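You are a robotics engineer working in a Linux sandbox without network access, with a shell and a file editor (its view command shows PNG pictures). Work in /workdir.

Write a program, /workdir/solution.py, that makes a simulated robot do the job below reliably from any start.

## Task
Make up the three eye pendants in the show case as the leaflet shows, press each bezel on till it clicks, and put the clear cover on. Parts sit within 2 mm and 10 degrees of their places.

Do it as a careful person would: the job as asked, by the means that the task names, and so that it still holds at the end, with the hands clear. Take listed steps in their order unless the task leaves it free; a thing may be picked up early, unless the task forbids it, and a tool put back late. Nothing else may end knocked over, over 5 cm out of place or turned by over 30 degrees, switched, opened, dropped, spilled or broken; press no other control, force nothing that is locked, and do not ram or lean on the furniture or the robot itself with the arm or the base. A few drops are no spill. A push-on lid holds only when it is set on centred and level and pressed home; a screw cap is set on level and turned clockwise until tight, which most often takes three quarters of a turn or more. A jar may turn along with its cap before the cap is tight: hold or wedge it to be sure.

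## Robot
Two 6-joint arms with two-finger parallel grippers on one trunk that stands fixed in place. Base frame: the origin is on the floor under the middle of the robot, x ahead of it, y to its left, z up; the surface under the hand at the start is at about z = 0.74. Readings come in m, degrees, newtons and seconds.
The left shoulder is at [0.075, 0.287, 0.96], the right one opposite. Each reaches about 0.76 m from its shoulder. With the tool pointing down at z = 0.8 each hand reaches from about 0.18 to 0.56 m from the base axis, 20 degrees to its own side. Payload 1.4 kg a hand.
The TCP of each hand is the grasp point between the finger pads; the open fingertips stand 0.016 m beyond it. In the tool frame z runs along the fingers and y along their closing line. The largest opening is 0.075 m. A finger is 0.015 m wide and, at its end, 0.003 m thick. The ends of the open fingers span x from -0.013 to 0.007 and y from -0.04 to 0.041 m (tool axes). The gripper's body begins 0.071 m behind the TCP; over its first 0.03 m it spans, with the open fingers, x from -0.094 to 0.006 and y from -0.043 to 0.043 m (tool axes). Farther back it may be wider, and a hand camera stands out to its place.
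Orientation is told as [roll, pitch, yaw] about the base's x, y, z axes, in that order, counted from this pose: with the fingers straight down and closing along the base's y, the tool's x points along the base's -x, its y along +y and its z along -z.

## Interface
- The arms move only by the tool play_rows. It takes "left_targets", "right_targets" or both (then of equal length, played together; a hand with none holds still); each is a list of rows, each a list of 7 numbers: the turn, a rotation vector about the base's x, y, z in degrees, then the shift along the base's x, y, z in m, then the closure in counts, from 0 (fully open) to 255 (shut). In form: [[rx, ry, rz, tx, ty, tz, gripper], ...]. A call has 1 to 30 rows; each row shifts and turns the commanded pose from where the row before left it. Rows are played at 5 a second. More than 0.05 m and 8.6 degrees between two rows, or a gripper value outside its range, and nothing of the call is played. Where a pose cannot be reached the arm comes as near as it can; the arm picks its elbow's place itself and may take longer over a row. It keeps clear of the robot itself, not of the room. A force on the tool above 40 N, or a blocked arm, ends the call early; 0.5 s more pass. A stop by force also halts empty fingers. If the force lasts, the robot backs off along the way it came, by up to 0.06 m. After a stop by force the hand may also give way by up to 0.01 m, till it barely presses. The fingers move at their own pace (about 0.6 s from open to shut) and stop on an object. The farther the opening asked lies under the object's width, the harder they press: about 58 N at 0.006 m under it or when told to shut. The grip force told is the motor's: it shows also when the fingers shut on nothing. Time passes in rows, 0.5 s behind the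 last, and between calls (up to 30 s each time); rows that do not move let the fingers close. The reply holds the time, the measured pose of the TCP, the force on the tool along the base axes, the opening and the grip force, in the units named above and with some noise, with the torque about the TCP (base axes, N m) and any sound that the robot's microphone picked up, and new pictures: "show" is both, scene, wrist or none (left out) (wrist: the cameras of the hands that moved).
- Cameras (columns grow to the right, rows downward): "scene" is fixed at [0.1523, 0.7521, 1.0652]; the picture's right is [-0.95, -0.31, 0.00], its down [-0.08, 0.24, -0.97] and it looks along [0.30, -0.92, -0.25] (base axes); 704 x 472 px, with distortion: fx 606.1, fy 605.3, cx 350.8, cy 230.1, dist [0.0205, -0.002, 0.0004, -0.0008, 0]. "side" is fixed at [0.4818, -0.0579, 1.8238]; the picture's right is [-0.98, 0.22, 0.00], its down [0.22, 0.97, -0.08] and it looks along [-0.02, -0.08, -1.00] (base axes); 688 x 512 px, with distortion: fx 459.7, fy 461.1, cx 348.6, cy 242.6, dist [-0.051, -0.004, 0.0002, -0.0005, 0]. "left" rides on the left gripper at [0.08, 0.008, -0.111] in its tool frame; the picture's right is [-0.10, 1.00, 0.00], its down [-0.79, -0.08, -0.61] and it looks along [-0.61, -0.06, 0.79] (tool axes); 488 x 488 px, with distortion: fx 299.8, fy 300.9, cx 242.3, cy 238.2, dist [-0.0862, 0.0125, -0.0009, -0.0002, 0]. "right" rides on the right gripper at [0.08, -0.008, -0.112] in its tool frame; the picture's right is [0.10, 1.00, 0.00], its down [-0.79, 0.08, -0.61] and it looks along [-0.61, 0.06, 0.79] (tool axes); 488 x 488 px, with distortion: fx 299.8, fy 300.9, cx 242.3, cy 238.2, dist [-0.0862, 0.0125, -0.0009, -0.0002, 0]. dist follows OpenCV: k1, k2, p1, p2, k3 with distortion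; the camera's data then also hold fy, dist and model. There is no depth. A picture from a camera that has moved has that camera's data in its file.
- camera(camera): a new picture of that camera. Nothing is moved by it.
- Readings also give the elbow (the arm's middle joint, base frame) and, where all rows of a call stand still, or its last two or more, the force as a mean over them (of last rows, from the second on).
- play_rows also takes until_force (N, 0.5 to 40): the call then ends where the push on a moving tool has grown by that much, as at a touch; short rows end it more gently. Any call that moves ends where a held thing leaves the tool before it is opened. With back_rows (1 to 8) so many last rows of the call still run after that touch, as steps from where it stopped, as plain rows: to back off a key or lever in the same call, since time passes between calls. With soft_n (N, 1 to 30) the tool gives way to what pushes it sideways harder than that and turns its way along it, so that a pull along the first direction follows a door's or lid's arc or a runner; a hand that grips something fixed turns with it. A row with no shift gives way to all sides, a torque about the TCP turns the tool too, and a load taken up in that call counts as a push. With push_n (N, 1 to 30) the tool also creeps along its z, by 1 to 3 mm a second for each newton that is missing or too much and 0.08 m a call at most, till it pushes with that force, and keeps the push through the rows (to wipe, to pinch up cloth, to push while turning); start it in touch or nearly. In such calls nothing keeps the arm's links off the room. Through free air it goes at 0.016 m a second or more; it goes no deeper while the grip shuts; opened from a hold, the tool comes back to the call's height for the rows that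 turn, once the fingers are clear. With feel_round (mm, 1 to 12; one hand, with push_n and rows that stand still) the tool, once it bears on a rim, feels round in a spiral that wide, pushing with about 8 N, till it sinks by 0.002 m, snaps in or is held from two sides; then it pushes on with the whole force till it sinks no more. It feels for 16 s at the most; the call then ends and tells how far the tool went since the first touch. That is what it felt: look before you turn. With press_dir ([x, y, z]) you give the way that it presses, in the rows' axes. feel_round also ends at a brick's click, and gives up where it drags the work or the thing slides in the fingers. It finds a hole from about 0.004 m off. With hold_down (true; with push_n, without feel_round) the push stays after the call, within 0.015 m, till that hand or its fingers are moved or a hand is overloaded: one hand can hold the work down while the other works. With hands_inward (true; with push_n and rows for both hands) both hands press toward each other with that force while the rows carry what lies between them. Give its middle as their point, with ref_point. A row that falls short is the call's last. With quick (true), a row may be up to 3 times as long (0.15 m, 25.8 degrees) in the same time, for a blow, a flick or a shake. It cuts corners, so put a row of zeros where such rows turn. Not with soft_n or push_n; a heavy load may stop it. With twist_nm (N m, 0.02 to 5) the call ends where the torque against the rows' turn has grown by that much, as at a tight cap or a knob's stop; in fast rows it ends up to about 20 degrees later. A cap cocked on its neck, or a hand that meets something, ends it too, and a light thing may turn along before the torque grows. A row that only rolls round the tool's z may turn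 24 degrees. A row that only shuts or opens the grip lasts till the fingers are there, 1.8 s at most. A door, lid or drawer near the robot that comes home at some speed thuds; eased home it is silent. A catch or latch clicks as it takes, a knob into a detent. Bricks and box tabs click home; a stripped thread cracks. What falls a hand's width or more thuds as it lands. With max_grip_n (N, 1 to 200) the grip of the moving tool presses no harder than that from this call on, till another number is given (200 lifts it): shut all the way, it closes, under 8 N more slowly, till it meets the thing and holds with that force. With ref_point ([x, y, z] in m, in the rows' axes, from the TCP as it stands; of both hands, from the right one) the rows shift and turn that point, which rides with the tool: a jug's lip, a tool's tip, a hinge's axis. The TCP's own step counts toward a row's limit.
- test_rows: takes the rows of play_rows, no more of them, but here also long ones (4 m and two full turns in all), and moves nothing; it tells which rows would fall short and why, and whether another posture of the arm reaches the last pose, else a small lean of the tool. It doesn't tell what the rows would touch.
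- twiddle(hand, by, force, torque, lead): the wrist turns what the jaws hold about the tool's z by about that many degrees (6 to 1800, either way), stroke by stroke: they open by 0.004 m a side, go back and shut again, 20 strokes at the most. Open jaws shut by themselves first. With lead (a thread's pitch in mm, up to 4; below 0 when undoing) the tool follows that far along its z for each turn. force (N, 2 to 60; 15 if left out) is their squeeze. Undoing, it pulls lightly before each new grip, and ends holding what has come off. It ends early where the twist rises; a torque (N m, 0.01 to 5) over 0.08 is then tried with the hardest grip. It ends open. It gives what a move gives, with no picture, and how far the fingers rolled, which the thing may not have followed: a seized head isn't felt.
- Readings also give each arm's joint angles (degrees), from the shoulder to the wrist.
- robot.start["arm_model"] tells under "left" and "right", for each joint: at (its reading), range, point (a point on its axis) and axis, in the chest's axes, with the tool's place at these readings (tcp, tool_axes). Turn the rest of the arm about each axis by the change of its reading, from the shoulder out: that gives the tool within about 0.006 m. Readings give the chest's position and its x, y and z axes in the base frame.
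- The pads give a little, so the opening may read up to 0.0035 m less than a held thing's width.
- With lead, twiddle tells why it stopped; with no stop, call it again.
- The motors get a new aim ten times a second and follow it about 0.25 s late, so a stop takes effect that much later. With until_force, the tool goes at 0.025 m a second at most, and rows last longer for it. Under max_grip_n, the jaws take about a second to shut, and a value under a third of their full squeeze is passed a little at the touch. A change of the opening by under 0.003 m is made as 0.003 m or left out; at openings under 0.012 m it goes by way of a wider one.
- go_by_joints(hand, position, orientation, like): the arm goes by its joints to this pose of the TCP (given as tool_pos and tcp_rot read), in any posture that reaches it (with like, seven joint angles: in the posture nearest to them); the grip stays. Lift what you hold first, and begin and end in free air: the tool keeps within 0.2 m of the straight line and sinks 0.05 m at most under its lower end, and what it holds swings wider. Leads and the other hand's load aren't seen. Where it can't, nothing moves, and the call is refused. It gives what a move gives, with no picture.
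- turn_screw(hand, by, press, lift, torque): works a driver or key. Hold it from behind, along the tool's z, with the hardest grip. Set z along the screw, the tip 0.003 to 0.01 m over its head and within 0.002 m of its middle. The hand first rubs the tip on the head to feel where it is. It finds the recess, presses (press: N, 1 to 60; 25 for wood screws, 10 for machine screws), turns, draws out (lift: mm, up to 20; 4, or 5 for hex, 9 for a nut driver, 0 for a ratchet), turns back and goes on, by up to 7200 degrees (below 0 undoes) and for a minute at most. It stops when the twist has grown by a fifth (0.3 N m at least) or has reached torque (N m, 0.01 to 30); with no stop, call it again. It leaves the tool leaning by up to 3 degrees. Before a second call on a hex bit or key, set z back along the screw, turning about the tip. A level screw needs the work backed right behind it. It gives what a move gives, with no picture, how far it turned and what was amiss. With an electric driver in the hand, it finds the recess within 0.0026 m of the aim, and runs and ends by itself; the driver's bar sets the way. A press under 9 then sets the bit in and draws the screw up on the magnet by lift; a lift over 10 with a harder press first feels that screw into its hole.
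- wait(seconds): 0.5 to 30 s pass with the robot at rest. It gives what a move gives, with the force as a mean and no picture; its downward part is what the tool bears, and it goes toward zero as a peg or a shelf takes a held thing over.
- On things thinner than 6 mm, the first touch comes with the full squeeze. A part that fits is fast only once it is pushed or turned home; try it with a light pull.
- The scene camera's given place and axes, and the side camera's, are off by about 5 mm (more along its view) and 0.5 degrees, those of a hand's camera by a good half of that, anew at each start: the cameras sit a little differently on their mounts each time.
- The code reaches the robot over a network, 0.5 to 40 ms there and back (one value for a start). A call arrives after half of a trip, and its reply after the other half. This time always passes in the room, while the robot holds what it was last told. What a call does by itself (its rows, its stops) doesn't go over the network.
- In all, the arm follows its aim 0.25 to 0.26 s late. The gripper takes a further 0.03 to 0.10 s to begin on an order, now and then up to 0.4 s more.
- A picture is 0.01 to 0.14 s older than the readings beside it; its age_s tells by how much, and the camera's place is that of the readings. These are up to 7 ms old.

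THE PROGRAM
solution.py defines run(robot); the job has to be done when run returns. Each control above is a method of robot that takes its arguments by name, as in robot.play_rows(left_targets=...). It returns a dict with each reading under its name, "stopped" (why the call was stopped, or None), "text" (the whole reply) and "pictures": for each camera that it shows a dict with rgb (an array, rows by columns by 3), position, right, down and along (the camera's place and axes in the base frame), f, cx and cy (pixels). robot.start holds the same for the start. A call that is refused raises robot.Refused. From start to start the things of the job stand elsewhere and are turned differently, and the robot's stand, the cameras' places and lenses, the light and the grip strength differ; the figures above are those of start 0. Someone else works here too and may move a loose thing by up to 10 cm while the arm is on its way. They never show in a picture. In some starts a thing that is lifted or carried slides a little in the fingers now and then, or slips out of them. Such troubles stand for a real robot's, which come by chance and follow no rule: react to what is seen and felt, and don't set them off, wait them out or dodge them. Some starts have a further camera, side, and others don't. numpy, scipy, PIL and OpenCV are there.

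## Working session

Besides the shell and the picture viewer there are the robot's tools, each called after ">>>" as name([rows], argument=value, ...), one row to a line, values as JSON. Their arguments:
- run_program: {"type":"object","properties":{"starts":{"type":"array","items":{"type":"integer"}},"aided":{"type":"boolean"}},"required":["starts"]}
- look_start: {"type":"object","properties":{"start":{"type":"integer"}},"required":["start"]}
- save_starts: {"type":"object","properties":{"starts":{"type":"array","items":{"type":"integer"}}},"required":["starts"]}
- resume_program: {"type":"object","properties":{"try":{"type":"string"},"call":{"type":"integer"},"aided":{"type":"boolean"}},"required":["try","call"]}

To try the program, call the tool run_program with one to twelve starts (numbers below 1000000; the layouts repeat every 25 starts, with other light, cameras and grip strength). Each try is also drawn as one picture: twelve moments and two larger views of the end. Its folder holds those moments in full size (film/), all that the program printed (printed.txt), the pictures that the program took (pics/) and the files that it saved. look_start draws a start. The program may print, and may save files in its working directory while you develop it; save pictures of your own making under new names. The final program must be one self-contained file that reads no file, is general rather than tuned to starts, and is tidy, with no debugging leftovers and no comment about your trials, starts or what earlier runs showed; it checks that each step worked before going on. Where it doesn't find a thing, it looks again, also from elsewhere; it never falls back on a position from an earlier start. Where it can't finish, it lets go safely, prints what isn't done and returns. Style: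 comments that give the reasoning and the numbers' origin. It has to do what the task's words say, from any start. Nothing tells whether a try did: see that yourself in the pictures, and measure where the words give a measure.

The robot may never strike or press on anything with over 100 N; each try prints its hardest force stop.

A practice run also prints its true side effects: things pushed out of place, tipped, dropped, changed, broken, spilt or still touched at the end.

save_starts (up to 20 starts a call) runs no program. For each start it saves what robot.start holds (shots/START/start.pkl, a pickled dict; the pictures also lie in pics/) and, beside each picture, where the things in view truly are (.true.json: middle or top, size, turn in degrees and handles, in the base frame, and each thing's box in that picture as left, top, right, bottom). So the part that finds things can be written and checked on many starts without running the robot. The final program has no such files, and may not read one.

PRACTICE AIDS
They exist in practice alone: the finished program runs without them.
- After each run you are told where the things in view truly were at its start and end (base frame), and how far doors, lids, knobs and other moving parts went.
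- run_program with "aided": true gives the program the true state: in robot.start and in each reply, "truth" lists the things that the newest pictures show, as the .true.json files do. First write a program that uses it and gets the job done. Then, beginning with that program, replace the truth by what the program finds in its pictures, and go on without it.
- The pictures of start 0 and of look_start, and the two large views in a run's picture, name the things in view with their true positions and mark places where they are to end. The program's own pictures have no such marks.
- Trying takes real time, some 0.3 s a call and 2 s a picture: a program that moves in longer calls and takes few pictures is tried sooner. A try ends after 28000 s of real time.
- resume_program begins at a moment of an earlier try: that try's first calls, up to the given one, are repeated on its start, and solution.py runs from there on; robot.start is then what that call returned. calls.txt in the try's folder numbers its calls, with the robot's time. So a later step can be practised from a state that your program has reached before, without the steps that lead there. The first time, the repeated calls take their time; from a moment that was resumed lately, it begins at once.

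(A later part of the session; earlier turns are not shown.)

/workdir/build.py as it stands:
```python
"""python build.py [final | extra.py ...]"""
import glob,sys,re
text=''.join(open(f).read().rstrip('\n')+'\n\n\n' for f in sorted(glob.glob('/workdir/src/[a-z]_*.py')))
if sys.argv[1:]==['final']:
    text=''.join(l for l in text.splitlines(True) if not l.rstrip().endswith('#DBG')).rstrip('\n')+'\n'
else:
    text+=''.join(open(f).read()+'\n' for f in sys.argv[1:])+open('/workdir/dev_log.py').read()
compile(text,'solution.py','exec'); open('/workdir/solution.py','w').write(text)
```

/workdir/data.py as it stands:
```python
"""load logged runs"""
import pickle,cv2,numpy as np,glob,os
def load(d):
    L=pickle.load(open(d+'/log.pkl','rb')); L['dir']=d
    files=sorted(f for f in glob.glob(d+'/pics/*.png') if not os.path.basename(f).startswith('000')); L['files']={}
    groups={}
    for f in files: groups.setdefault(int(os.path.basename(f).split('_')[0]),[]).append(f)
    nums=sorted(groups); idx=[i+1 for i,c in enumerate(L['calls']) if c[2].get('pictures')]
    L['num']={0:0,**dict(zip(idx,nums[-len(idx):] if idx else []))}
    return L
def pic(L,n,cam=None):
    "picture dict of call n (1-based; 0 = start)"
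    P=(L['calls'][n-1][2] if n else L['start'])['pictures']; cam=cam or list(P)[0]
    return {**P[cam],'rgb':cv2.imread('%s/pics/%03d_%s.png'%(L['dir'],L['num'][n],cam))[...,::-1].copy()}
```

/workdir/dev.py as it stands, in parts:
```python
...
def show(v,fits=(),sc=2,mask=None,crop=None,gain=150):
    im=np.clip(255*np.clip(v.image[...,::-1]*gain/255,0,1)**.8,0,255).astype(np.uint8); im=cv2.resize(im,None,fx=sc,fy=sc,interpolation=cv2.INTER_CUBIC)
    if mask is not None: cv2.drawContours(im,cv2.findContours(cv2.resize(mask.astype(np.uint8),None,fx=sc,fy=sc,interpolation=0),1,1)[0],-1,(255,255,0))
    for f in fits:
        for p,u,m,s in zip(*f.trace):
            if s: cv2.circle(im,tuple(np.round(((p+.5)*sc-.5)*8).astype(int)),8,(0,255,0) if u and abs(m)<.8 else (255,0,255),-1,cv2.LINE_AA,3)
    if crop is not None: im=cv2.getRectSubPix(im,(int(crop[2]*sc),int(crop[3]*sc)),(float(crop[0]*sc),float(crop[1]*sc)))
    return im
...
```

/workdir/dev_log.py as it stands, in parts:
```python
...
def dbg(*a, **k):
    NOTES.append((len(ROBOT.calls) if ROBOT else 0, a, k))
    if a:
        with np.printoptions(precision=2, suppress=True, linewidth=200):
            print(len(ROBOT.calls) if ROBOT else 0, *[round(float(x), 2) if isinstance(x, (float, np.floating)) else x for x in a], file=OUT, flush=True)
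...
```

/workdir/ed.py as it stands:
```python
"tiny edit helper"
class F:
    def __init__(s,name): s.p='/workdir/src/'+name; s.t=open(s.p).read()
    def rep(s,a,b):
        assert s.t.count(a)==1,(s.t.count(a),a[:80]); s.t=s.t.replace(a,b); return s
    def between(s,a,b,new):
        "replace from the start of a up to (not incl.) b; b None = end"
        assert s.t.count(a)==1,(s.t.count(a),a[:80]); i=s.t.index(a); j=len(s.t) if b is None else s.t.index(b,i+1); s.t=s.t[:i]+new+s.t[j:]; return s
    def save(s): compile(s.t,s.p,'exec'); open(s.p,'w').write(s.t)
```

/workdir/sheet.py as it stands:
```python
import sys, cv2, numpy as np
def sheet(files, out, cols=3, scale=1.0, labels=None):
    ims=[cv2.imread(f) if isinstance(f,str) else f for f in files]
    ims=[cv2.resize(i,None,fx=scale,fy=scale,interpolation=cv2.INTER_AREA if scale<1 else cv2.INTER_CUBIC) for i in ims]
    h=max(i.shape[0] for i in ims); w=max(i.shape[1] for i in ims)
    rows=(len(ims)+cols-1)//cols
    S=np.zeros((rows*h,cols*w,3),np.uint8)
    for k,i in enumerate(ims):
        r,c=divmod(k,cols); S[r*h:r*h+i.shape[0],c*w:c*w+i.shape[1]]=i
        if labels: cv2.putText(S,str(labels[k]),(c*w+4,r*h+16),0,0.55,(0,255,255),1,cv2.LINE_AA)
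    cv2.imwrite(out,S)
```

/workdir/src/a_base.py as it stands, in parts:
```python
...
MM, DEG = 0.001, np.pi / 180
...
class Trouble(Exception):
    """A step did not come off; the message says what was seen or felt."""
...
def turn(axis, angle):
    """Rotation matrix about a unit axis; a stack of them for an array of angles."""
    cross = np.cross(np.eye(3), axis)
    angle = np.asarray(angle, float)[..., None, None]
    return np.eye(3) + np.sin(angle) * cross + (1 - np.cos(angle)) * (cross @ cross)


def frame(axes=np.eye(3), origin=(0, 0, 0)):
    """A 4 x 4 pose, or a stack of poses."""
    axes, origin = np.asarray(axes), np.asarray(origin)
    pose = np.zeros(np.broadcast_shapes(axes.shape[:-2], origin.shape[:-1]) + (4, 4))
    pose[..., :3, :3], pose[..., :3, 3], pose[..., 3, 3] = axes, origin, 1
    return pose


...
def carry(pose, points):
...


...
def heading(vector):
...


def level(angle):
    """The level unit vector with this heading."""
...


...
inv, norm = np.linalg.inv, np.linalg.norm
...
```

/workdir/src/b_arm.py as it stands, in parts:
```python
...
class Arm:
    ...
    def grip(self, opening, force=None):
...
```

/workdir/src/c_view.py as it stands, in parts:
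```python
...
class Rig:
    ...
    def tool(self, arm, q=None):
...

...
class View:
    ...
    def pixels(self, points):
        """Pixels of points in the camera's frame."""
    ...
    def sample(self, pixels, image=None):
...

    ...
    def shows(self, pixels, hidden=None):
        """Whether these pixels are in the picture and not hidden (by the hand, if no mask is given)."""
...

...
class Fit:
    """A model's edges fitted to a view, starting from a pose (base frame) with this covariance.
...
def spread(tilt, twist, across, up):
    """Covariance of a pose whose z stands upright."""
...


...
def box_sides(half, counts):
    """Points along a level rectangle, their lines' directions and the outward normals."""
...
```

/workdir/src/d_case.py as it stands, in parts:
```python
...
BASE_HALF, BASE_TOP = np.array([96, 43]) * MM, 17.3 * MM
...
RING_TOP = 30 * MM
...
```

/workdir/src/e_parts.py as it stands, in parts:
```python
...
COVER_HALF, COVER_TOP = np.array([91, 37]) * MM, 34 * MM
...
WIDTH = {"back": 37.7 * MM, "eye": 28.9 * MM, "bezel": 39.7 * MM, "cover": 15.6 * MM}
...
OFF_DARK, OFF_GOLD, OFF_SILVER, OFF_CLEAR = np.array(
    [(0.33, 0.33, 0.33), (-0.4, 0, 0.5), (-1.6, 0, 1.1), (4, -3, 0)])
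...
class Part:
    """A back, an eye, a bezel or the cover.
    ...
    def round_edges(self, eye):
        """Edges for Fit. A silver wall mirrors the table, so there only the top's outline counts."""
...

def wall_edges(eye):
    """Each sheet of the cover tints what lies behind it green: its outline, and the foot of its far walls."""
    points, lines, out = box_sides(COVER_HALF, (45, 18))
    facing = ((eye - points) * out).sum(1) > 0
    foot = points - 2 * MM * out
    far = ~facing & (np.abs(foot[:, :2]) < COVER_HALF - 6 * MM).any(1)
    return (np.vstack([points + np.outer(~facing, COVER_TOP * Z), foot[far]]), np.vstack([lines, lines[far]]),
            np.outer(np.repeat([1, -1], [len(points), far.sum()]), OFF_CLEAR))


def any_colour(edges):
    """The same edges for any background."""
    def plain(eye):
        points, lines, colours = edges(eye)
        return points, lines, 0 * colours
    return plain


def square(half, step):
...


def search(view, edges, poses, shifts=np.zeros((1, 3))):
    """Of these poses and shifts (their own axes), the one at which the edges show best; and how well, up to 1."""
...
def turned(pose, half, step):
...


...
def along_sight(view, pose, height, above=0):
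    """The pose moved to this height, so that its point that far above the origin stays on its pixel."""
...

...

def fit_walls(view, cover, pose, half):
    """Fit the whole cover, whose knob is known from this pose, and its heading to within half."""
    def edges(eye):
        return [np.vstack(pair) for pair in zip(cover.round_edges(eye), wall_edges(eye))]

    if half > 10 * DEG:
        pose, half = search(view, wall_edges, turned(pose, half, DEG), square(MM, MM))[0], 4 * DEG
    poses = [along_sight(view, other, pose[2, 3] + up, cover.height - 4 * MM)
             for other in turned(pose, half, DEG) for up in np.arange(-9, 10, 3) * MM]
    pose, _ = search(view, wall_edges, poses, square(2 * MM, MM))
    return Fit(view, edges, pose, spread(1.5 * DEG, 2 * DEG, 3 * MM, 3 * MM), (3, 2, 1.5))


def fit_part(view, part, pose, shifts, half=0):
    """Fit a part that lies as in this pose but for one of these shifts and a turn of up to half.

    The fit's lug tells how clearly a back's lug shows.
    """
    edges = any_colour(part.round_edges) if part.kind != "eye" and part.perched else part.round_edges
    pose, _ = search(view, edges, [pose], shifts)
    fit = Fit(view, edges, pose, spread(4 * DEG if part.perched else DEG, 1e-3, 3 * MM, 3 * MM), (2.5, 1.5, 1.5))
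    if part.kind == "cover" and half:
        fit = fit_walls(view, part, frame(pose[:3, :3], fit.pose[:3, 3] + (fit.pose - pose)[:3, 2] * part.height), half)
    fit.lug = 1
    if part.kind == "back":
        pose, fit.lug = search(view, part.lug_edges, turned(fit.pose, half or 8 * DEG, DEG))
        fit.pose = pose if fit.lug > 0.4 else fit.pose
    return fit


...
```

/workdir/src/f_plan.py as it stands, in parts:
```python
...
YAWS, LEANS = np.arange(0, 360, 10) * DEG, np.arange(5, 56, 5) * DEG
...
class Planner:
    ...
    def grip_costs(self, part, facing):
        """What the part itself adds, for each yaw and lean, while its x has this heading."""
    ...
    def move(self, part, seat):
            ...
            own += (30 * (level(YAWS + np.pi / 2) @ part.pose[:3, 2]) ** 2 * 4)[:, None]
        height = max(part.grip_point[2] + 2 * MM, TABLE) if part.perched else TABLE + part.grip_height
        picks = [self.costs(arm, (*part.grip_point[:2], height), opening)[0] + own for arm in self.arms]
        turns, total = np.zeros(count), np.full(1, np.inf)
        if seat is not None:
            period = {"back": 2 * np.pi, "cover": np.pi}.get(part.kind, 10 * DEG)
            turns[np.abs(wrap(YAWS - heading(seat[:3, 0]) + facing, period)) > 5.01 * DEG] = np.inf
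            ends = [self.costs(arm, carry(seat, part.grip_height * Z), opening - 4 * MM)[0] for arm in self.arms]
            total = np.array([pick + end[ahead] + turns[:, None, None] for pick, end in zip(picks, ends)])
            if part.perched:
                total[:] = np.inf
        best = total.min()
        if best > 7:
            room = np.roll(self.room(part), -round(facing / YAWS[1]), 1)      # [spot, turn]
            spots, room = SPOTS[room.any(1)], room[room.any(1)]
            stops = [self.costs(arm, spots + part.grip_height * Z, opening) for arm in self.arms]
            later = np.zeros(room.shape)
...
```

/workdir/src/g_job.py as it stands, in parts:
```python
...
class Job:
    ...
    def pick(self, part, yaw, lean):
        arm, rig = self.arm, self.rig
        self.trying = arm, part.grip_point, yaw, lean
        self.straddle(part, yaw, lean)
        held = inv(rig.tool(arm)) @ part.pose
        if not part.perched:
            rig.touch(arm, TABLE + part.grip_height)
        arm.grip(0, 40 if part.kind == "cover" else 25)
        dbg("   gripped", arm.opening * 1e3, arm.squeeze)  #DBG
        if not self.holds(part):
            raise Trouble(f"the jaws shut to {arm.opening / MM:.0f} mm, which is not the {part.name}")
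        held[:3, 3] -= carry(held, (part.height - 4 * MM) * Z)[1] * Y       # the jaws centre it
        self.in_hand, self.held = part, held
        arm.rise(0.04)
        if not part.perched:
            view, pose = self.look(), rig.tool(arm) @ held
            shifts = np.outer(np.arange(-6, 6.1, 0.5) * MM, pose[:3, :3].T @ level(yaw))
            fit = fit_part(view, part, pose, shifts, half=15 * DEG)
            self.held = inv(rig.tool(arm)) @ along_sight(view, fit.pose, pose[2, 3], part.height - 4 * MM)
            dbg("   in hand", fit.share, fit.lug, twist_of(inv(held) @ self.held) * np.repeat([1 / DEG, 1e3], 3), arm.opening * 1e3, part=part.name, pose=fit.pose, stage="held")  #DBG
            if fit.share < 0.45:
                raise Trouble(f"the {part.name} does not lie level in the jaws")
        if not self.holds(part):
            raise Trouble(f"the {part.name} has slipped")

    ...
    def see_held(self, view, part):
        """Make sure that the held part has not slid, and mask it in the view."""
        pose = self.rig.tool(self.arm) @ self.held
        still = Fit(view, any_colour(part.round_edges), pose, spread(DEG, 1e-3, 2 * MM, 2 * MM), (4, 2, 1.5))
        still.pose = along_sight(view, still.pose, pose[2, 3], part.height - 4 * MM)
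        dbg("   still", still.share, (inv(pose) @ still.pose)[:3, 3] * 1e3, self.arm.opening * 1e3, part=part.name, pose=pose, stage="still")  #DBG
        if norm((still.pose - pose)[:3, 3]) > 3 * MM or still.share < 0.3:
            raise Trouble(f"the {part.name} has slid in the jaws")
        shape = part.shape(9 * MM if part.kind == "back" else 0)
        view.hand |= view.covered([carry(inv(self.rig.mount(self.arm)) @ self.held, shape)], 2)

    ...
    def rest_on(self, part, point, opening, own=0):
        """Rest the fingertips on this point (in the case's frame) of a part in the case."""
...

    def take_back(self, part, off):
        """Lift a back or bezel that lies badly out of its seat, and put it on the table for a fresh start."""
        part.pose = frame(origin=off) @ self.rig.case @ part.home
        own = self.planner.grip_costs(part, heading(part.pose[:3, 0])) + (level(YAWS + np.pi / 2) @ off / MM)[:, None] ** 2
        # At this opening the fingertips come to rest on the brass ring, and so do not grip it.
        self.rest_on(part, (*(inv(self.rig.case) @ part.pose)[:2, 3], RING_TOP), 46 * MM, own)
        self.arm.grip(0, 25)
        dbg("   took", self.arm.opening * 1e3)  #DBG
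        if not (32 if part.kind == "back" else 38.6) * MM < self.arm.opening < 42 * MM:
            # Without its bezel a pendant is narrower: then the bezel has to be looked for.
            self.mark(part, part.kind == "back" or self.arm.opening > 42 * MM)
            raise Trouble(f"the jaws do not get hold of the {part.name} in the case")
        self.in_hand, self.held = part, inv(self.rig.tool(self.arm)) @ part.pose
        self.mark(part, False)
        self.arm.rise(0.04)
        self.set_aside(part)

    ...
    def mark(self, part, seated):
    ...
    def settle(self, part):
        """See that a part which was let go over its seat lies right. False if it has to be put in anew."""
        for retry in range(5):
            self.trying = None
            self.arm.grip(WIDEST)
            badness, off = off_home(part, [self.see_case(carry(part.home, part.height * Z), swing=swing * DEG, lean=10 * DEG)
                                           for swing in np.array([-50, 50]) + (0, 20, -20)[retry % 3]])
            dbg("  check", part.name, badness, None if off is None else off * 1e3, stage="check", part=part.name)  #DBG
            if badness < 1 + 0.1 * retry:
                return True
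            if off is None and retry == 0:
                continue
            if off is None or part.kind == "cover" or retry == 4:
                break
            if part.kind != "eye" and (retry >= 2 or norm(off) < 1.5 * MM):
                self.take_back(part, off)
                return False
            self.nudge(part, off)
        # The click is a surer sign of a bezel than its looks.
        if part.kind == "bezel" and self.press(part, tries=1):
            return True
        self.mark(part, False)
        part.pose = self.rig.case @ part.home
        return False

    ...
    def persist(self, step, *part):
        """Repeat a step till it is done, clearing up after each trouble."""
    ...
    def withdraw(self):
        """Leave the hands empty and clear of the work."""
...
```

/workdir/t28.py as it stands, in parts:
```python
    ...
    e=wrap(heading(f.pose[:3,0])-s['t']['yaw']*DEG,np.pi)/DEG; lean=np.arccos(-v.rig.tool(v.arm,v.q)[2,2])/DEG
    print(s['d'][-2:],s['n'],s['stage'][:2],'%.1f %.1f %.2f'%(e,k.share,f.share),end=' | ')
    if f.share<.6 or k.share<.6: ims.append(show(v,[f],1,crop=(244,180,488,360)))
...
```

View /workdir/tmp/s.png

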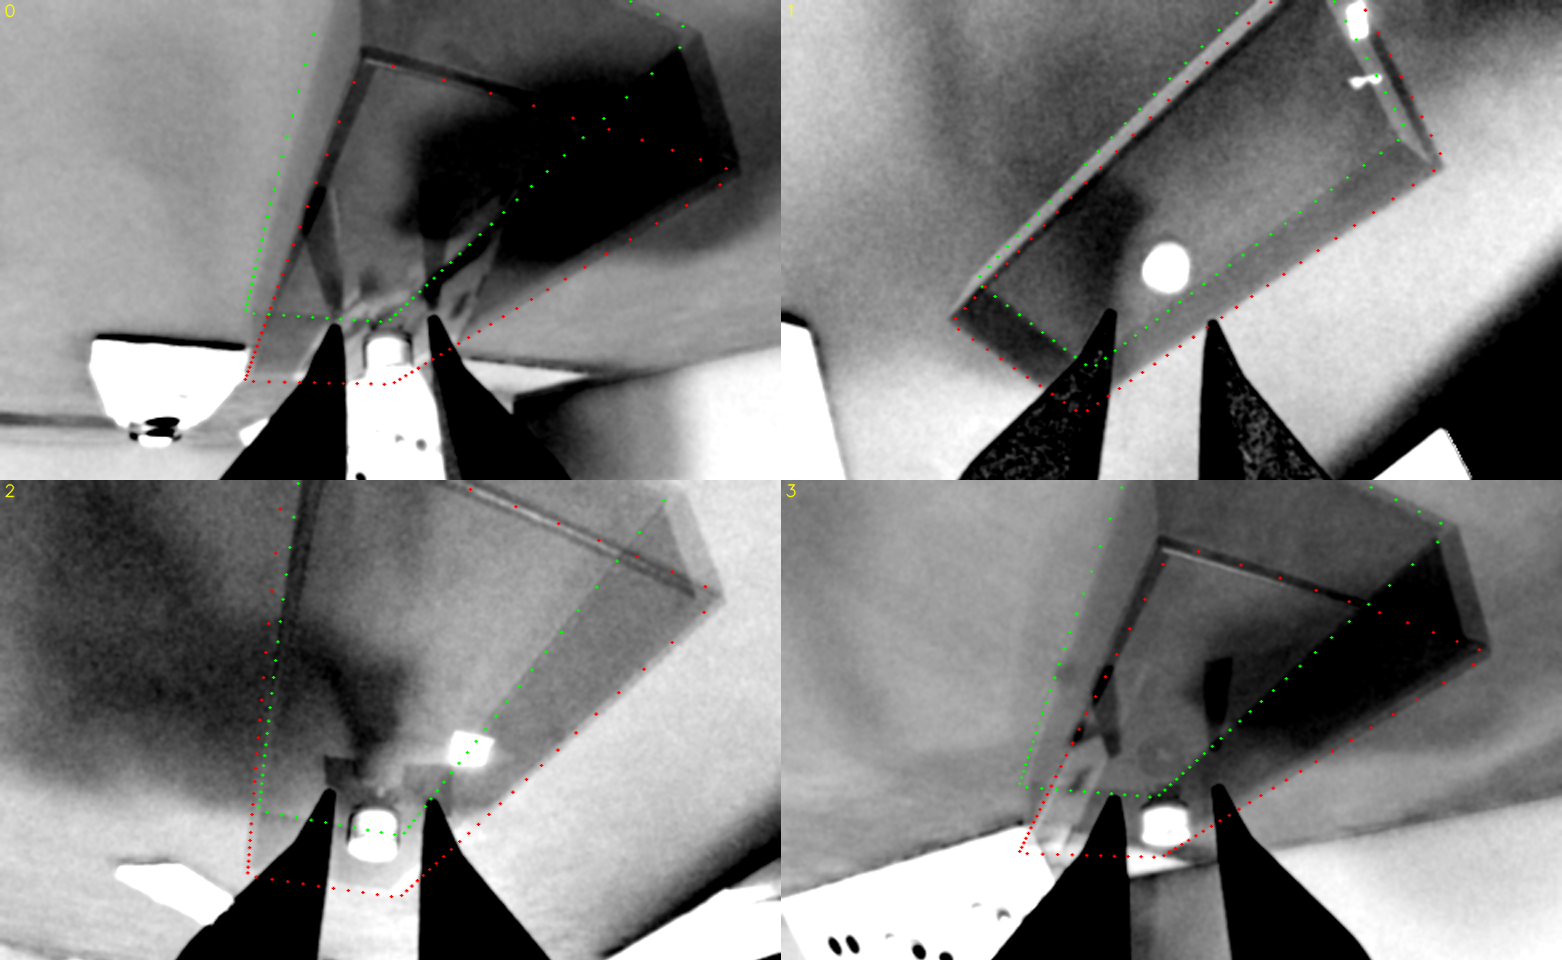

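```bash
cd /workdir; python - <<'E'
from ed import F
F('e_parts.py').between('def wall_edges','def any_colour','''def wall_edges(eye):
    """Each sheet of the cover tints what lies behind it green: so its top's rim and its walls' feet show."""
    points, lines, out = box_sides(COVER_HALF, (45, 18))
    facing = ((eye - points) * out).sum(1) > 0
    foot = points - np.outer(~facing, 2 * MM * np.ones(3)) * out
    shown = facing | (np.abs(foot[:, :2]) < COVER_HALF - 6 * MM).any(1)
    signs = np.r_[np.ones(len(points)), np.where(facing, 1, -1)[shown]]
    return np.vstack([points + COVER_TOP * Z, foot[shown]]), np.vstack([lines, lines[shown]]), np.outer(signs, OFF_CLEAR)


''').between('def fit_walls','def fit_part','''def fit_walls(view, cover, pose, half):
    """Fit the whole cover, whose knob is known from this pose, and its heading to within half."""
    def edges(eye):
        return [np.vstack(pair) for pair in zip(cover.round_edges(eye), wall_edges(eye))]

    ray = carry(pose, cover.height * Z) - view.pose[:3, 3]
    shifts = square(MM, MM)[:, None] + np.outer(np.arange(-4, 5, 2) * MM, ray @ pose[:3, :3] / norm(ray))
    pose, _ = search(view, wall_edges, turned(pose, half, 0.7 * DEG), shifts.reshape(-1, 3))
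    return Fit(view, edges, pose, spread(1.5 * DEG, 2 * DEG, 3 * MM, 3 * MM), (3, 2, 1.5))


''').save()
E
sed -i "s/print(s\['d'\]\[-2:\],s\['n'\],s\['stage'\]\[:2\],'%.1f %.1f %.2f'%(e,k.share,f.share),end=' | ')/print(s['n'],'%.1f %.1f %.2f'%(e,norm(carry(f.pose,47*MM*Z)-carry(k.pose,47*MM*Z))*1e3,f.share),end=' | ')/" t28.py; python t28.py
```

```text
499 -0.1 0.8 0.78 | 502 -0.0 1.1 0.71 | 508 -0.5 2.6 0.60 | 515 -0.1 0.4 0.77 | 518 -0.4 1.8 0.71 | 522 -0.2 1.8 0.67 | 529 0.1 0.6 0.76 | 532 0.2 1.2 0.72 | 536 -0.4 3.3 0.54 | 543 -0.0 0.6 0.80 | 546 -0.1 1.4 0.75 | 550 0.1 1.5 0.69 | 557 0.2 0.2 0.75 | 560 -0.2 1.8 0.85 | 565 -0.2 1.2 0.75 | 572 -0.0 0.3 0.82 | 575 0.1 0.5 0.77 | 579 0.1 0.8 0.70 | 586 0.1 0.6 0.78 | 589 0.1 4.0 0.61 | 594 -14.6 5.7 0.39 | 548 -1.5 0.7 0.78 | 551 -1.6 1.2 0.75 | 556 -1.3 1.2 0.82 | 559 -1.7 1.2 0.73 | 563 -1.4 3.9 0.71 | 570 -1.4 0.7 0.81 | 573 -1.3 0.2 0.86 | 578 -1.4 0.4 0.70 | 585 -1.9 0.9 0.79 | 588 -1.7 1.2 0.74 | 592 -2.6 3.6 0.61 | 597 -1.9 0.9 0.79 | 600 -2.3 3.5 0.72 | 604 -0.9 0.5 0.54 | 473 -0.5 2.3 0.54 | 475 -0.5 1.5 0.75 | 478 -0.6 1.3 0.60 | 482 -0.7 0.8 0.64 | 489 -1.6 2.0 0.55 | 491 -1.3 0.2 0.67 | 494 -1.5 0.6 0.67 | 499 -1.3 2.7 0.55 | 502 -1.4 0.3 0.58 | 506 -1.7 0.9 0.58 | 511 -1.4 1.3 0.54 | 516 -1.3 1.9 0.63 | 518 -1.3 0.6 0.65 | 521 -1.6 0.3 0.60 | 526 -1.4 2.8 0.60 | 529 -1.7 4.2 0.59 | 533 -1.7 0.8 0.59 | 540 -1.1 1.6 0.66 | 542 -1.1 0.9 0.69 | 545 -1.1 0.7 0.66 | 550 -1.0 2.6 0.60 | 553 -0.8 1.6 0.60 | 558 -1.2 3.5 0.60 | 561 -0.8 0.8 0.58 | 437 0.7 2.4 0.70 | 440 1.1 1.4 0.77 | 444 0.9 1.3 0.48 | 449 0.7 1.5 0.50 | 456 0.9 3.6 0.66 | 459 0.7 0.3 0.67 | 464 0.6 1.0 0.63 | 471 1.0 2.9 0.69 | 474 1.2 1.2 0.78 | 478 1.2 3.8 0.54 | 483 0.2 2.1 0.56 | 488 1.1 2.0 0.49 | 493 0.8 2.6 0.68 | 496 0.8 1.3 0.62 | 500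 0.6 0.9 0.58 | 505 1.3 2.1 0.66 | 510 1.3 3.1 0.70 | 513 0.9 1.3 0.75 | 518 1.1 1.6 0.63 | 525 0.7 3.5 0.70 | 528 1.1 0.9 0.71 | 532 -0.2 5.3 0.40 | 537 0.9 3.1 0.70 | 540 1.5 1.8 0.61 | 545 1.0 3.8 0.49 | 
```

View /workdir/tmp/s.png

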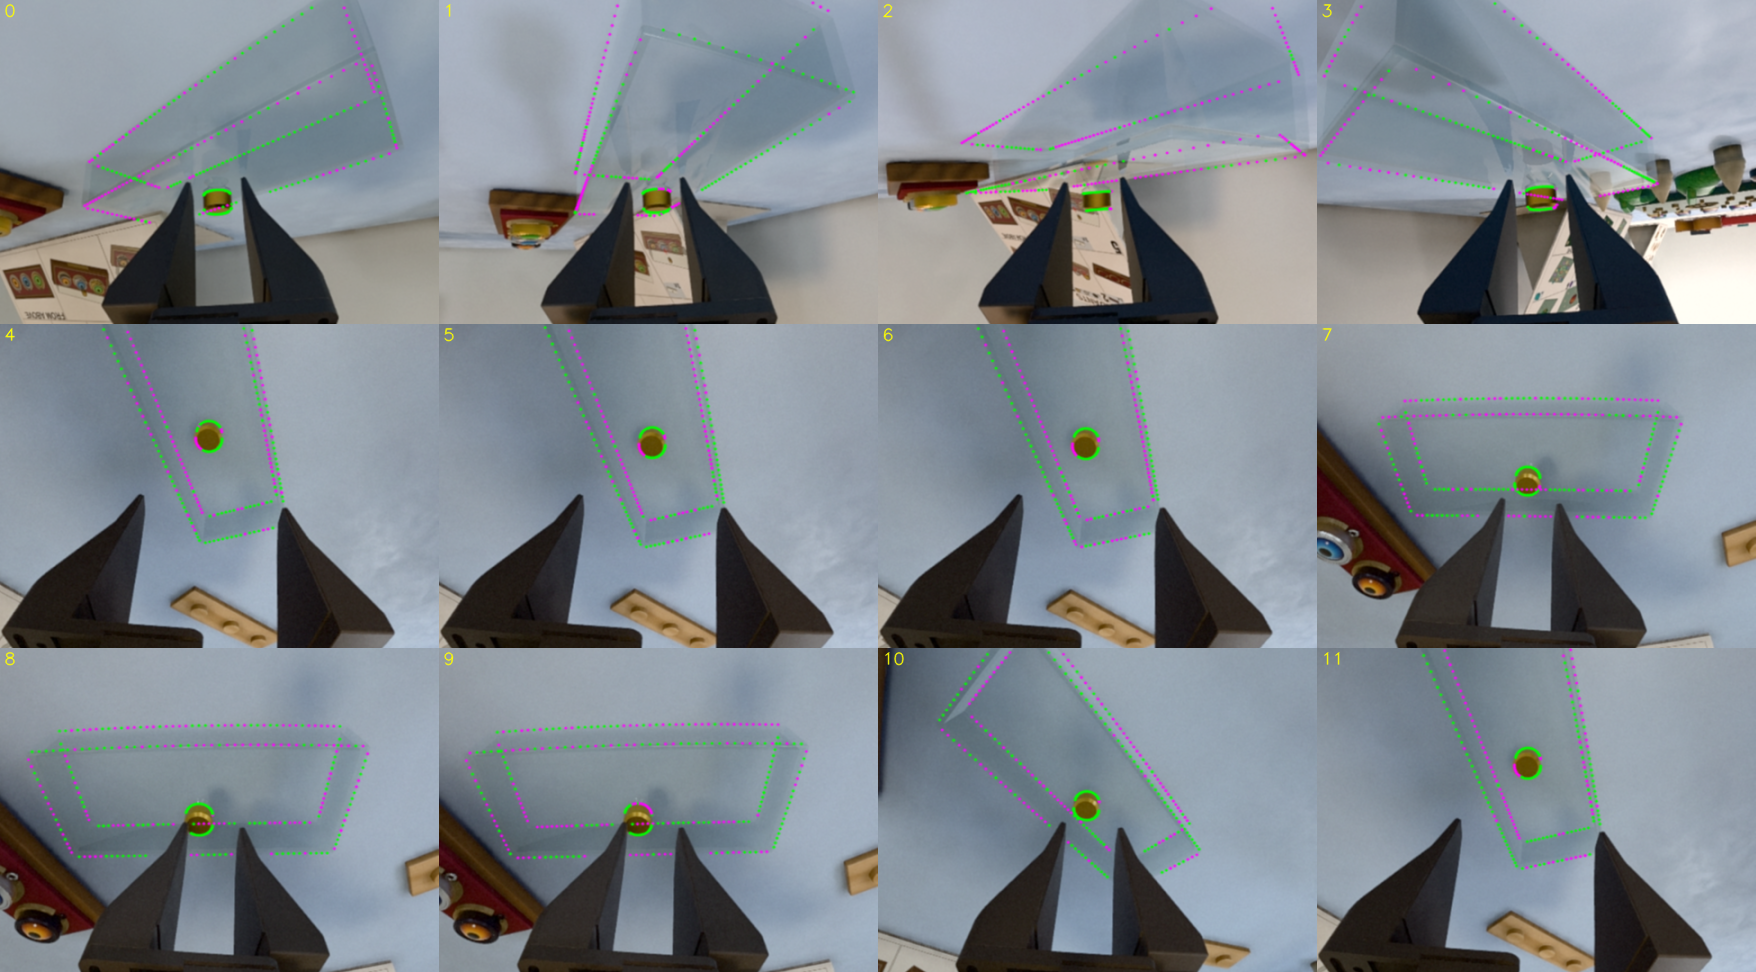

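```bash
cd /workdir; cat > t30.py <<'E'
from dev import *
S=pickle.load(open('tmp/cov.pkl','rb')); P=Part('cover','gold'); prof={}
steps=np.arange(-7,7.1,1)
for s in S:
    v=s['view']; p=s['pose']; p=frame(turn(Z,s['t']['yaw']*DEG),p[:3,3])
    f=fit_part(v,P,p,square(9*MM,1.2*MM),5*DEG)
    if f.share<.6: continue
    eye=inv(f.seen)[:3,3]; points,lines,out=box_sides(COVER_HALF,(45,18)); d=((eye-points)*out).sum(1)
    for name,pts,sel in(('near top',points+COVER_TOP*Z,d>30*MM),('near foot',points,d>30*MM),('far top',points+COVER_TOP*Z,d<-30*MM),('far foot',points-2*MM*out,d<-30*MM)):
        px=v.pixels(carry(f.seen,pts)); al=v.pixels(carry(f.seen,pts+1e-4*lines))-px; n=al[:,::-1]*[-1,1]/norm(al,axis=1)[:,None]
        ok=sel&v.shows(px)&v.shows(px+7*n)&v.shows(px-7*n)
        if ok.sum()<10: continue
        a=v.sample(px[ok,None]+steps[:,None]*n[ok,None])@np.float32([4,-3,0]); a=np.median(a-a.mean(1,keepdims=True),0)
        prof.setdefault((name,s['d'][-2:]),[]).append(a)
for k in sorted(prof): print(k,len(prof[k]),np.round(np.mean(prof[k],0)*100).astype(int))
E
python t30.py
```

```text
('far foot', '12') 11 [ 7  7  7  7  7  7  5  0 -3 -4 -7 -8 -8 -9 -9]
('far foot', '18') 13 [ 3  2  2  2  2  2  2  1 -1 -1 -2 -2 -3 -3 -4]
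('far foot', 't0') 19 [ 6  6  5  6  5  6  4  1 -2 -4 -5 -6 -7 -7 -7]
('far foot', 't9') 15 [ 6  6  5  5  5  5  4  1 -2 -4 -6 -6 -6 -6 -6]
('far top', '12') 11 [-16 -14 -12 -10  -8  -5  -2   3   8  10   9  10  10  10   9]
('far top', '18') 13 [-12 -12 -12 -11 -10  -9  -6   1   7  10  11  11  11  11  11]
('far top', 't0') 19 [-14 -12 -10  -9  -7  -4  -2   2   7   8   8   8   8   8   8]
('far top', 't9') 15 [-14 -13 -11  -9  -7  -5  -2   3   8   9   9   9   8   8   8]
('near foot', '12') 9 [-16 -14 -13  -9  -7  -6  -2   4   7   8   8   9  10  10  10]
('near foot', '18') 2 [-5 -3 -2  0  2  3  1  0  1  1  1  0  0  0  1]
('near foot', 't0') 16 [-13 -12 -11  -9  -6  -5  -2   2   5   6   7   9   9  10  10]
('near foot', 't9') 13 [-12 -12 -11  -9  -7  -4  -2   3   6   7   7   8   9   8   9]
('near top', '12') 9 [ 6  4  0 -1  0 -2 -7 -4  3  2  0  0 -1  0 -1]
('near top', '18') 2 [ -2  -5  -8 -10  -8  -5  -5  -1   4   6   7   7   7   7   8]
('near top', 't0') 16 [ 4  3  1 -1 -1 -2 -4 -2  1  1  0 -1 -1 -1  0]
('near top', 't9') 13 [ 4  4  4  3  0 -1 -3 -2  0 -1 -2 -2 -2 -1 -1]
```

```bash
cd /workdir; python - <<'E'
from ed import F
F('g_job.py').rep('''            fit = fit_part(view, part, pose, shifts, half=15 * DEG)
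            self.held = inv(rig.tool(arm)) @ along_sight(view, fit.pose, pose[2, 3], part.height - 4 * MM)
''','''            fit = fit_part(view, part, pose, shifts, half=(8 if part.kind == "cover" else 15) * DEG)
            # The touch tells the distance of a small part better than its apparent size does.
            if part.kind != "cover":
                fit.pose = along_sight(view, fit.pose, pose[2, 3], part.height - 4 * MM)
            self.held = inv(rig.tool(arm)) @ fit.pose
''').rep('''        still.pose = along_sight(view, still.pose, pose[2, 3], part.height - 4 * MM)
''','''        if part.kind != "cover":
            still.pose = along_sight(view, still.pose, pose[2, 3], part.height - 4 * MM)
''').between('    def take_back','        self.in_hand, self.held = part, inv(self.rig.tool(self.arm)) @ part.pose','''    def take_back(self, part, off):
        """Lift a part that lies badly out of the case, and put it on the table for a fresh start."""
        part.pose = frame(origin=off) @ self.rig.case @ part.home
        own = self.planner.grip_costs(part, heading(part.pose[:3, 0])) + (level(YAWS + np.pi / 2) @ off / MM)[:, None] ** 2
        # Beside a back or bezel the fingertips come to rest on the brass ring, and so do not grip it.
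        height, opening = (BASE_TOP + COVER_TOP, 32 * MM) if part.kind == "cover" else (RING_TOP, 46 * MM)
        self.rest_on(part, (*(inv(self.rig.case) @ part.pose)[:2, 3], height), opening, own)
        self.arm.grip(0, 25)
        dbg("   took", self.arm.opening * 1e3)  #DBG
        # A back may be caught by its collar, which is 4 mm narrower.
        short = WIDTH[part.kind] - self.arm.opening
        if not -2.5 * MM < short < (5.5 if part.kind == "back" else 1.1) * MM:
            # Without its bezel a pendant is narrower: then the bezel has to be looked for.
            self.mark(part, part.kind != "bezel" or short < 0)
            raise Trouble(f"the jaws do not get hold of the {part.name} in the case")
''').rep('''            if off is None or part.kind == "cover" or retry == 4:
                break
            if part.kind != "eye" and (retry >= 2 or norm(off) < 1.5 * MM):''','''            if off is None or retry == 4:
                break
            if part.kind == "cover" or part.kind != "eye" and (retry >= 2 or norm(off) < 1.5 * MM):''').save()
F('f_plan.py').rep('''            total = np.array([pick + end[ahead]''','''            if part.kind == "cover":        # a camera that skims the cover's top cannot tell its heading
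                ends = [end + np.maximum(0, LEANS / DEG - 30) / 2 for end in ends]
            total = np.array([pick + end[ahead]''').save()
E
cat > e12.py <<'E'
def run(robot):
    job = Job(robot); cover = job.parts[-1]
    try:
        job.persist(job.survey)
        for k in range(2):
            if k: job.take_back(cover, np.zeros(3))
            job.persist(job.fit_in, cover)
    except Trouble as trouble:
        print("Stopped", trouble)
    job.withdraw()
E
python build.py e12.py
```

```text
(no output)
```

>>> run_program(starts=[18,9,0,12,23], aided=true)

```text
start 18: the program ran to its end; ended at 189 s after 127 calls; force stops 0; side effects: none; picture: runs/022_start18/film.png
truly, at the start (base frame, m): show case middle [0.347, -0.203, 0.755], turned -3.0 degrees; locket back middle [0.556, -0.29, 0.744], turned 180.0 degrees; locket eye middle [0.574, 0.018, 0.746], turned 65.0 degrees; locket back middle [0.38, -0.303, 0.744], turned -36.0 degrees; locket eye middle [0.551, 0.209, 0.746], turned 149.0 degrees; locket back middle [0.541, -0.372, 0.744], turned 124.0 degrees; locket eye middle [0.624, 0.136, 0.746], turned -46.0 degrees; case cover middle [0.351, -0.016, 0.766], turned 67.0 degrees; snap bezel middle [0.618, -0.237, 0.745], turned 174.0 degrees; snap bezel middle [0.521, -0.164, 0.745], turned -171.0 degrees; snap bezel middle [0.491, -0.084, 0.745], turned 80.0 degrees; drying board middle [0.505, 0.209, 0.747], turned -82.0 degrees
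truly, at the end (base frame, m): show case middle [0.346, -0.203, 0.755], turned -3.0 degrees; locket back middle [0.556, -0.29, 0.744], turned 180.0 degrees; locket eye middle [0.574, 0.018, 0.746], turned 65.0 degrees; locket back middle [0.38, -0.303, 0.744], turned -36.0 degrees; locket eye middle [0.551, 0.209, 0.746], turned 149.0 degrees; locket back middle [0.541, -0.372, 0.744], turned 124.0 degrees; locket eye middle [0.624, 0.136, 0.746], turned -46.0 degrees; case cover middle [0.346, -0.204, 0.784], turned -3.0 degrees; snap bezel middle [0.618, -0.237, 0.745], turned 174.0 degrees; snap bezel middle [0.521, -0.164, 0.745], turned -171.0 degrees; snap bezel middle [0.491, -0.084, 0.745], turned 80.0 degrees; clay horn middle [0.45, 0.43, 0.76], turned -90.0 degrees; drying board middle [0.505, 0.209, 0.747], turned -82.0 degrees; clay horn middle [0.508, 0.43, 0.76], turned -90.0 degrees; clay horn middle [0.566, 0.43, 0.76], turned -90.0 degrees; dragon eye middle [0.45, 0.555, 0.75], turned -65.0 degrees

start 9: the program ran to its end; ended at 370 s after 251 calls; force stops 0; side effects: none; picture: runs/022_start9/film.png
truly, at the start (base frame, m): show case middle [0.377, 0.059, 0.755], turned 103.0 degrees; locket back middle [0.452, -0.114, 0.744], turned 102.0 degrees; locket eye middle [0.372, 0.327, 0.746], turned 29.0 degrees; locket back middle [0.499, -0.23, 0.744], turned 13.0 degrees; locket eye middle [0.381, 0.234, 0.746], turned -145.0 degrees; locket back middle [0.524, -0.013, 0.744], turned -49.0 degrees; locket eye middle [0.529, 0.147, 0.746], turned -50.0 degrees; case cover middle [0.676, 0.368, 0.766], turned 122.0 degrees; snap bezel middle [0.566, -0.189, 0.745], turned 78.0 degrees; snap bezel middle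 [0.264, -0.02, 0.745], turned 137.0 degrees; snap bezel middle [0.502, -0.347, 0.745], turned -146.0 degrees; drying board middle [0.46, 0.285, 0.747], turned -90.0 degrees
truly, at the end (base frame, m): show case middle [0.377, 0.059, 0.755], turned 103.0 degrees; locket back middle [0.452, -0.114, 0.744], turned 102.0 degrees; locket eye middle [0.372, 0.327, 0.746], turned 29.0 degrees; locket back middle [0.499, -0.23, 0.744], turned 13.0 degrees; locket eye middle [0.381, 0.234, 0.746], turned -145.0 degrees; locket back middle [0.524, -0.013, 0.744], turned -49.0 degrees; locket eye middle [0.529, 0.147, 0.746], turned -50.0 degrees; case cover middle [0.378, 0.059, 0.784], turned 103.0 degrees; snap bezel middle [0.566, -0.189, 0.745], turned 78.0 degrees; snap bezel middle [0.264, -0.02, 0.745], turned 137.0 degrees; snap bezel middle [0.502, -0.347, 0.745], turned -146.0 degrees; drying board middle [0.46, 0.285, 0.747], turned -90.0 degrees; clay horn middle [0.45, 0.53, 0.76], turned -90.0 degrees; clay horn middle [0.508, 0.53, 0.76], turned -90.0 degrees; clay horn middle [0.566, 0.53, 0.76], turned -90.0 degrees; clay horn middle [0.624, 0.53, 0.76], turned -90.0 degrees

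start 0: the program ran to its end; ended at 252 s after 174 calls; force stops 0; side effects: none; picture: runs/022_start0/film.png
truly, at the start (base frame, m): show case middle [0.56, -0.04, 0.755], turned -82.0 degrees; locket back middle [0.564, -0.315, 0.744], turned -163.0 degrees; locket eye middle [0.418, -0.084, 0.746], turned -24.0 degrees; locket back middle [0.358, -0.172, 0.744], turned 165.0 degrees; locket eye middle [0.378, 0.284, 0.75], turned 85.0 degrees; locket back middle [0.413, -0.406, 0.744], turned -103.0 degrees; locket eye middle [0.381, 0.073, 0.746], turned 158.0 degrees; case cover middle [0.575, 0.21, 0.766], turned -75.0 degrees; snap bezel middle [0.703, -0.366, 0.745], turned -13.0 degrees; snap bezel middle [0.586, -0.192, 0.745], turned 145.0 degrees; snap bezel middle [0.505, -0.467, 0.745], turned -143.0 degrees; drying board middle [0.424, 0.198, 0.747], turned -82.0 degrees
truly, at the end (base frame, m): show case middle [0.556, -0.041, 0.755], turned -82.0 degrees; locket back middle [0.564, -0.315, 0.744], turned -163.0 degrees; locket eye middle [0.418, -0.084, 0.746], turned -24.0 degrees; locket back middle [0.358, -0.172, 0.744], turned 165.0 degrees; locket eye middle [0.378, 0.284, 0.75], turned 85.0 degrees; locket back middle [0.413, -0.406, 0.744], turned -103.0 degrees; locket eye middle [0.381, 0.073, 0.746], turned 158.0 degrees; case cover middle [0.556, -0.041, 0.784], turned -82.0 degrees; snap bezel middle [0.703, -0.366, 0.745], turned -13.0 degrees; snap bezel middle [0.586, -0.192, 0.745], turned 145.0 degrees; snap bezel middle [0.505, -0.467, 0.745], turned -143.0 degrees; drying board middle [0.424, 0.198, 0.747], turned -82.0 degrees; clay horn middle [0.45, 0.43, 0.76], turned -90.0 degrees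; clay horn middle [0.508, 0.43, 0.76], turned -90.0 degrees; clay horn middle [0.566, 0.43, 0.76], turned -90.0 degrees; clay eyelid middle [0.533, 0.533, 0.757], turned -94.0 degrees

start 12: the program ran to its end; ended at 713 s after 463 calls; force stops 0; side effects: none; picture: runs/022_start12/film.png
truly, at the start (base frame, m): show case middle [0.506, 0.008, 0.755], turned 11.0 degrees; locket back middle [0.476, -0.406, 0.744], turned 162.0 degrees; locket eye middle [0.56, 0.114, 0.746], turned -157.0 degrees; locket back middle [0.515, -0.279, 0.744], turned 180.0 degrees; locket eye middle [0.468, 0.304, 0.746], turned 75.0 degrees; locket back middle [0.381, -0.342, 0.744], turned -118.0 degrees; locket eye middle [0.372, 0.114, 0.746], turned -68.0 degrees; case cover middle [0.606, 0.276, 0.766], turned -83.0 degrees; snap bezel middle [0.558, -0.109, 0.745], turned -36.0 degrees; snap bezel middle [0.425, -0.238, 0.745], turned -174.0 degrees; snap bezel middle [0.556, -0.2, 0.745], turned -30.0 degrees; drying board middle [0.46, 0.185, 0.747], turned -90.0 degrees; clay horn middle [0.45, 0.43, 0.76], turned -90.0 degrees; clay horn middle [0.508, 0.43, 0.76], turned -90.0 degrees; clay horn middle [0.566, 0.43, 0.76], turned -90.0 degrees
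truly, at the end (base frame, m): show case middle [0.504, 0.007, 0.755], turned 10.0 degrees; locket back middle [0.476, -0.406, 0.744], turned 162.0 degrees; locket eye middle [0.56, 0.114, 0.746], turned -157.0 degrees; locket back middle [0.515, -0.279, 0.744], turned 180.0 degrees; locket eye middle [0.468, 0.304, 0.746], turned 75.0 degrees; locket back middle [0.381, -0.342, 0.744], turned -118.0 degrees; locket eye middle [0.372, 0.114, 0.746], turned -68.0 degrees; case cover middle [0.504, 0.007, 0.784], turned -170.0 degrees; snap bezel middle [0.558, -0.109, 0.745], turned -36.0 degrees; snap bezel middle [0.425, -0.238, 0.745], turned -174.0 degrees; snap bezel middle [0.556, -0.2, 0.745], turned -30.0 degrees; clay horn middle [0.45, 0.43, 0.76], turned -90.0 degrees; drying board middle [0.46, 0.185, 0.747], turned -90.0 degrees; clay horn middle [0.508, 0.43, 0.76], turned -90.0 degrees; clay horn middle [0.566, 0.43, 0.76], turned -90.0 degrees; dragon eye middle [0.45, 0.555, 0.75], turned -65.0 degrees

start 23: the program ran to its end; ended at 229 s after 146 calls; force stops 0; side effects: none; picture: runs/022_start23/film.png
truly, at the start (base frame, m): show case middle [0.556, -0.166, 0.755], turned -85.0 degrees; locket back middle [0.6, -0.461, 0.744], turned -101.0 degrees; locket eye middle [0.422, 0.029, 0.746], turned -88.0 degrees; locket back middle [0.395, -0.55, 0.744], turned -69.0 degrees; locket eye middle [0.453, 0.172, 0.746], turned 44.0 degrees; locket back middle [0.396, -0.342, 0.744], turned -72.0 degrees; locket eye middle [0.497, -0.027, 0.76], turned -177.0 degrees; case cover middle [0.667, 0.139, 0.766], turned -103.0 degrees; snap bezel middle [0.671, -0.266, 0.745], turned 125.0 degrees; snap bezel middle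 [0.498, -0.313, 0.745], turned -84.0 degrees; snap bezel middle [0.426, -0.113, 0.745], turned 179.0 degrees; drying board middle [0.508, 0.038, 0.747], turned -89.0 degrees; clay horn middle [0.5, 0.28, 0.76], turned -90.0 degrees; clay horn middle [0.558, 0.28, 0.76], turned -90.0 degrees; clay horn middle [0.616, 0.28, 0.76], turned -90.0 degrees; dragon eye middle [0.5, 0.405, 0.75], turned -65.0 degrees
truly, at the end (base frame, m): show case middle [0.553, -0.166, 0.755], turned -85.0 degrees; locket back middle [0.6, -0.461, 0.744], turned -101.0 degrees; locket eye middle [0.422, 0.029, 0.746], turned -88.0 degrees; locket back middle [0.395, -0.55, 0.744], turned -69.0 degrees; locket eye middle [0.453, 0.172, 0.746], turned 44.0 degrees; locket back middle [0.396, -0.342, 0.744], turned -72.0 degrees; locket eye middle [0.497, -0.027, 0.76], turned -177.0 degrees; case cover middle [0.554, -0.165, 0.784], turned -85.0 degrees; snap bezel middle [0.671, -0.266, 0.745], turned 125.0 degrees; snap bezel middle [0.498, -0.313, 0.745], turned -84.0 degrees; snap bezel middle [0.426, -0.113, 0.745], turned 179.0 degrees; clay horn middle [0.5, 0.28, 0.76], turned -90.0 degrees; dragon eye middle [0.5, 0.405, 0.75], turned -65.0 degrees; clay horn middle [0.558, 0.28, 0.76], turned -90.0 degrees; clay eyelid middle [0.583, 0.383, 0.757], turned -94.0 degrees; clay horn middle [0.616, 0.28, 0.76], turned -90.0 degrees
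```

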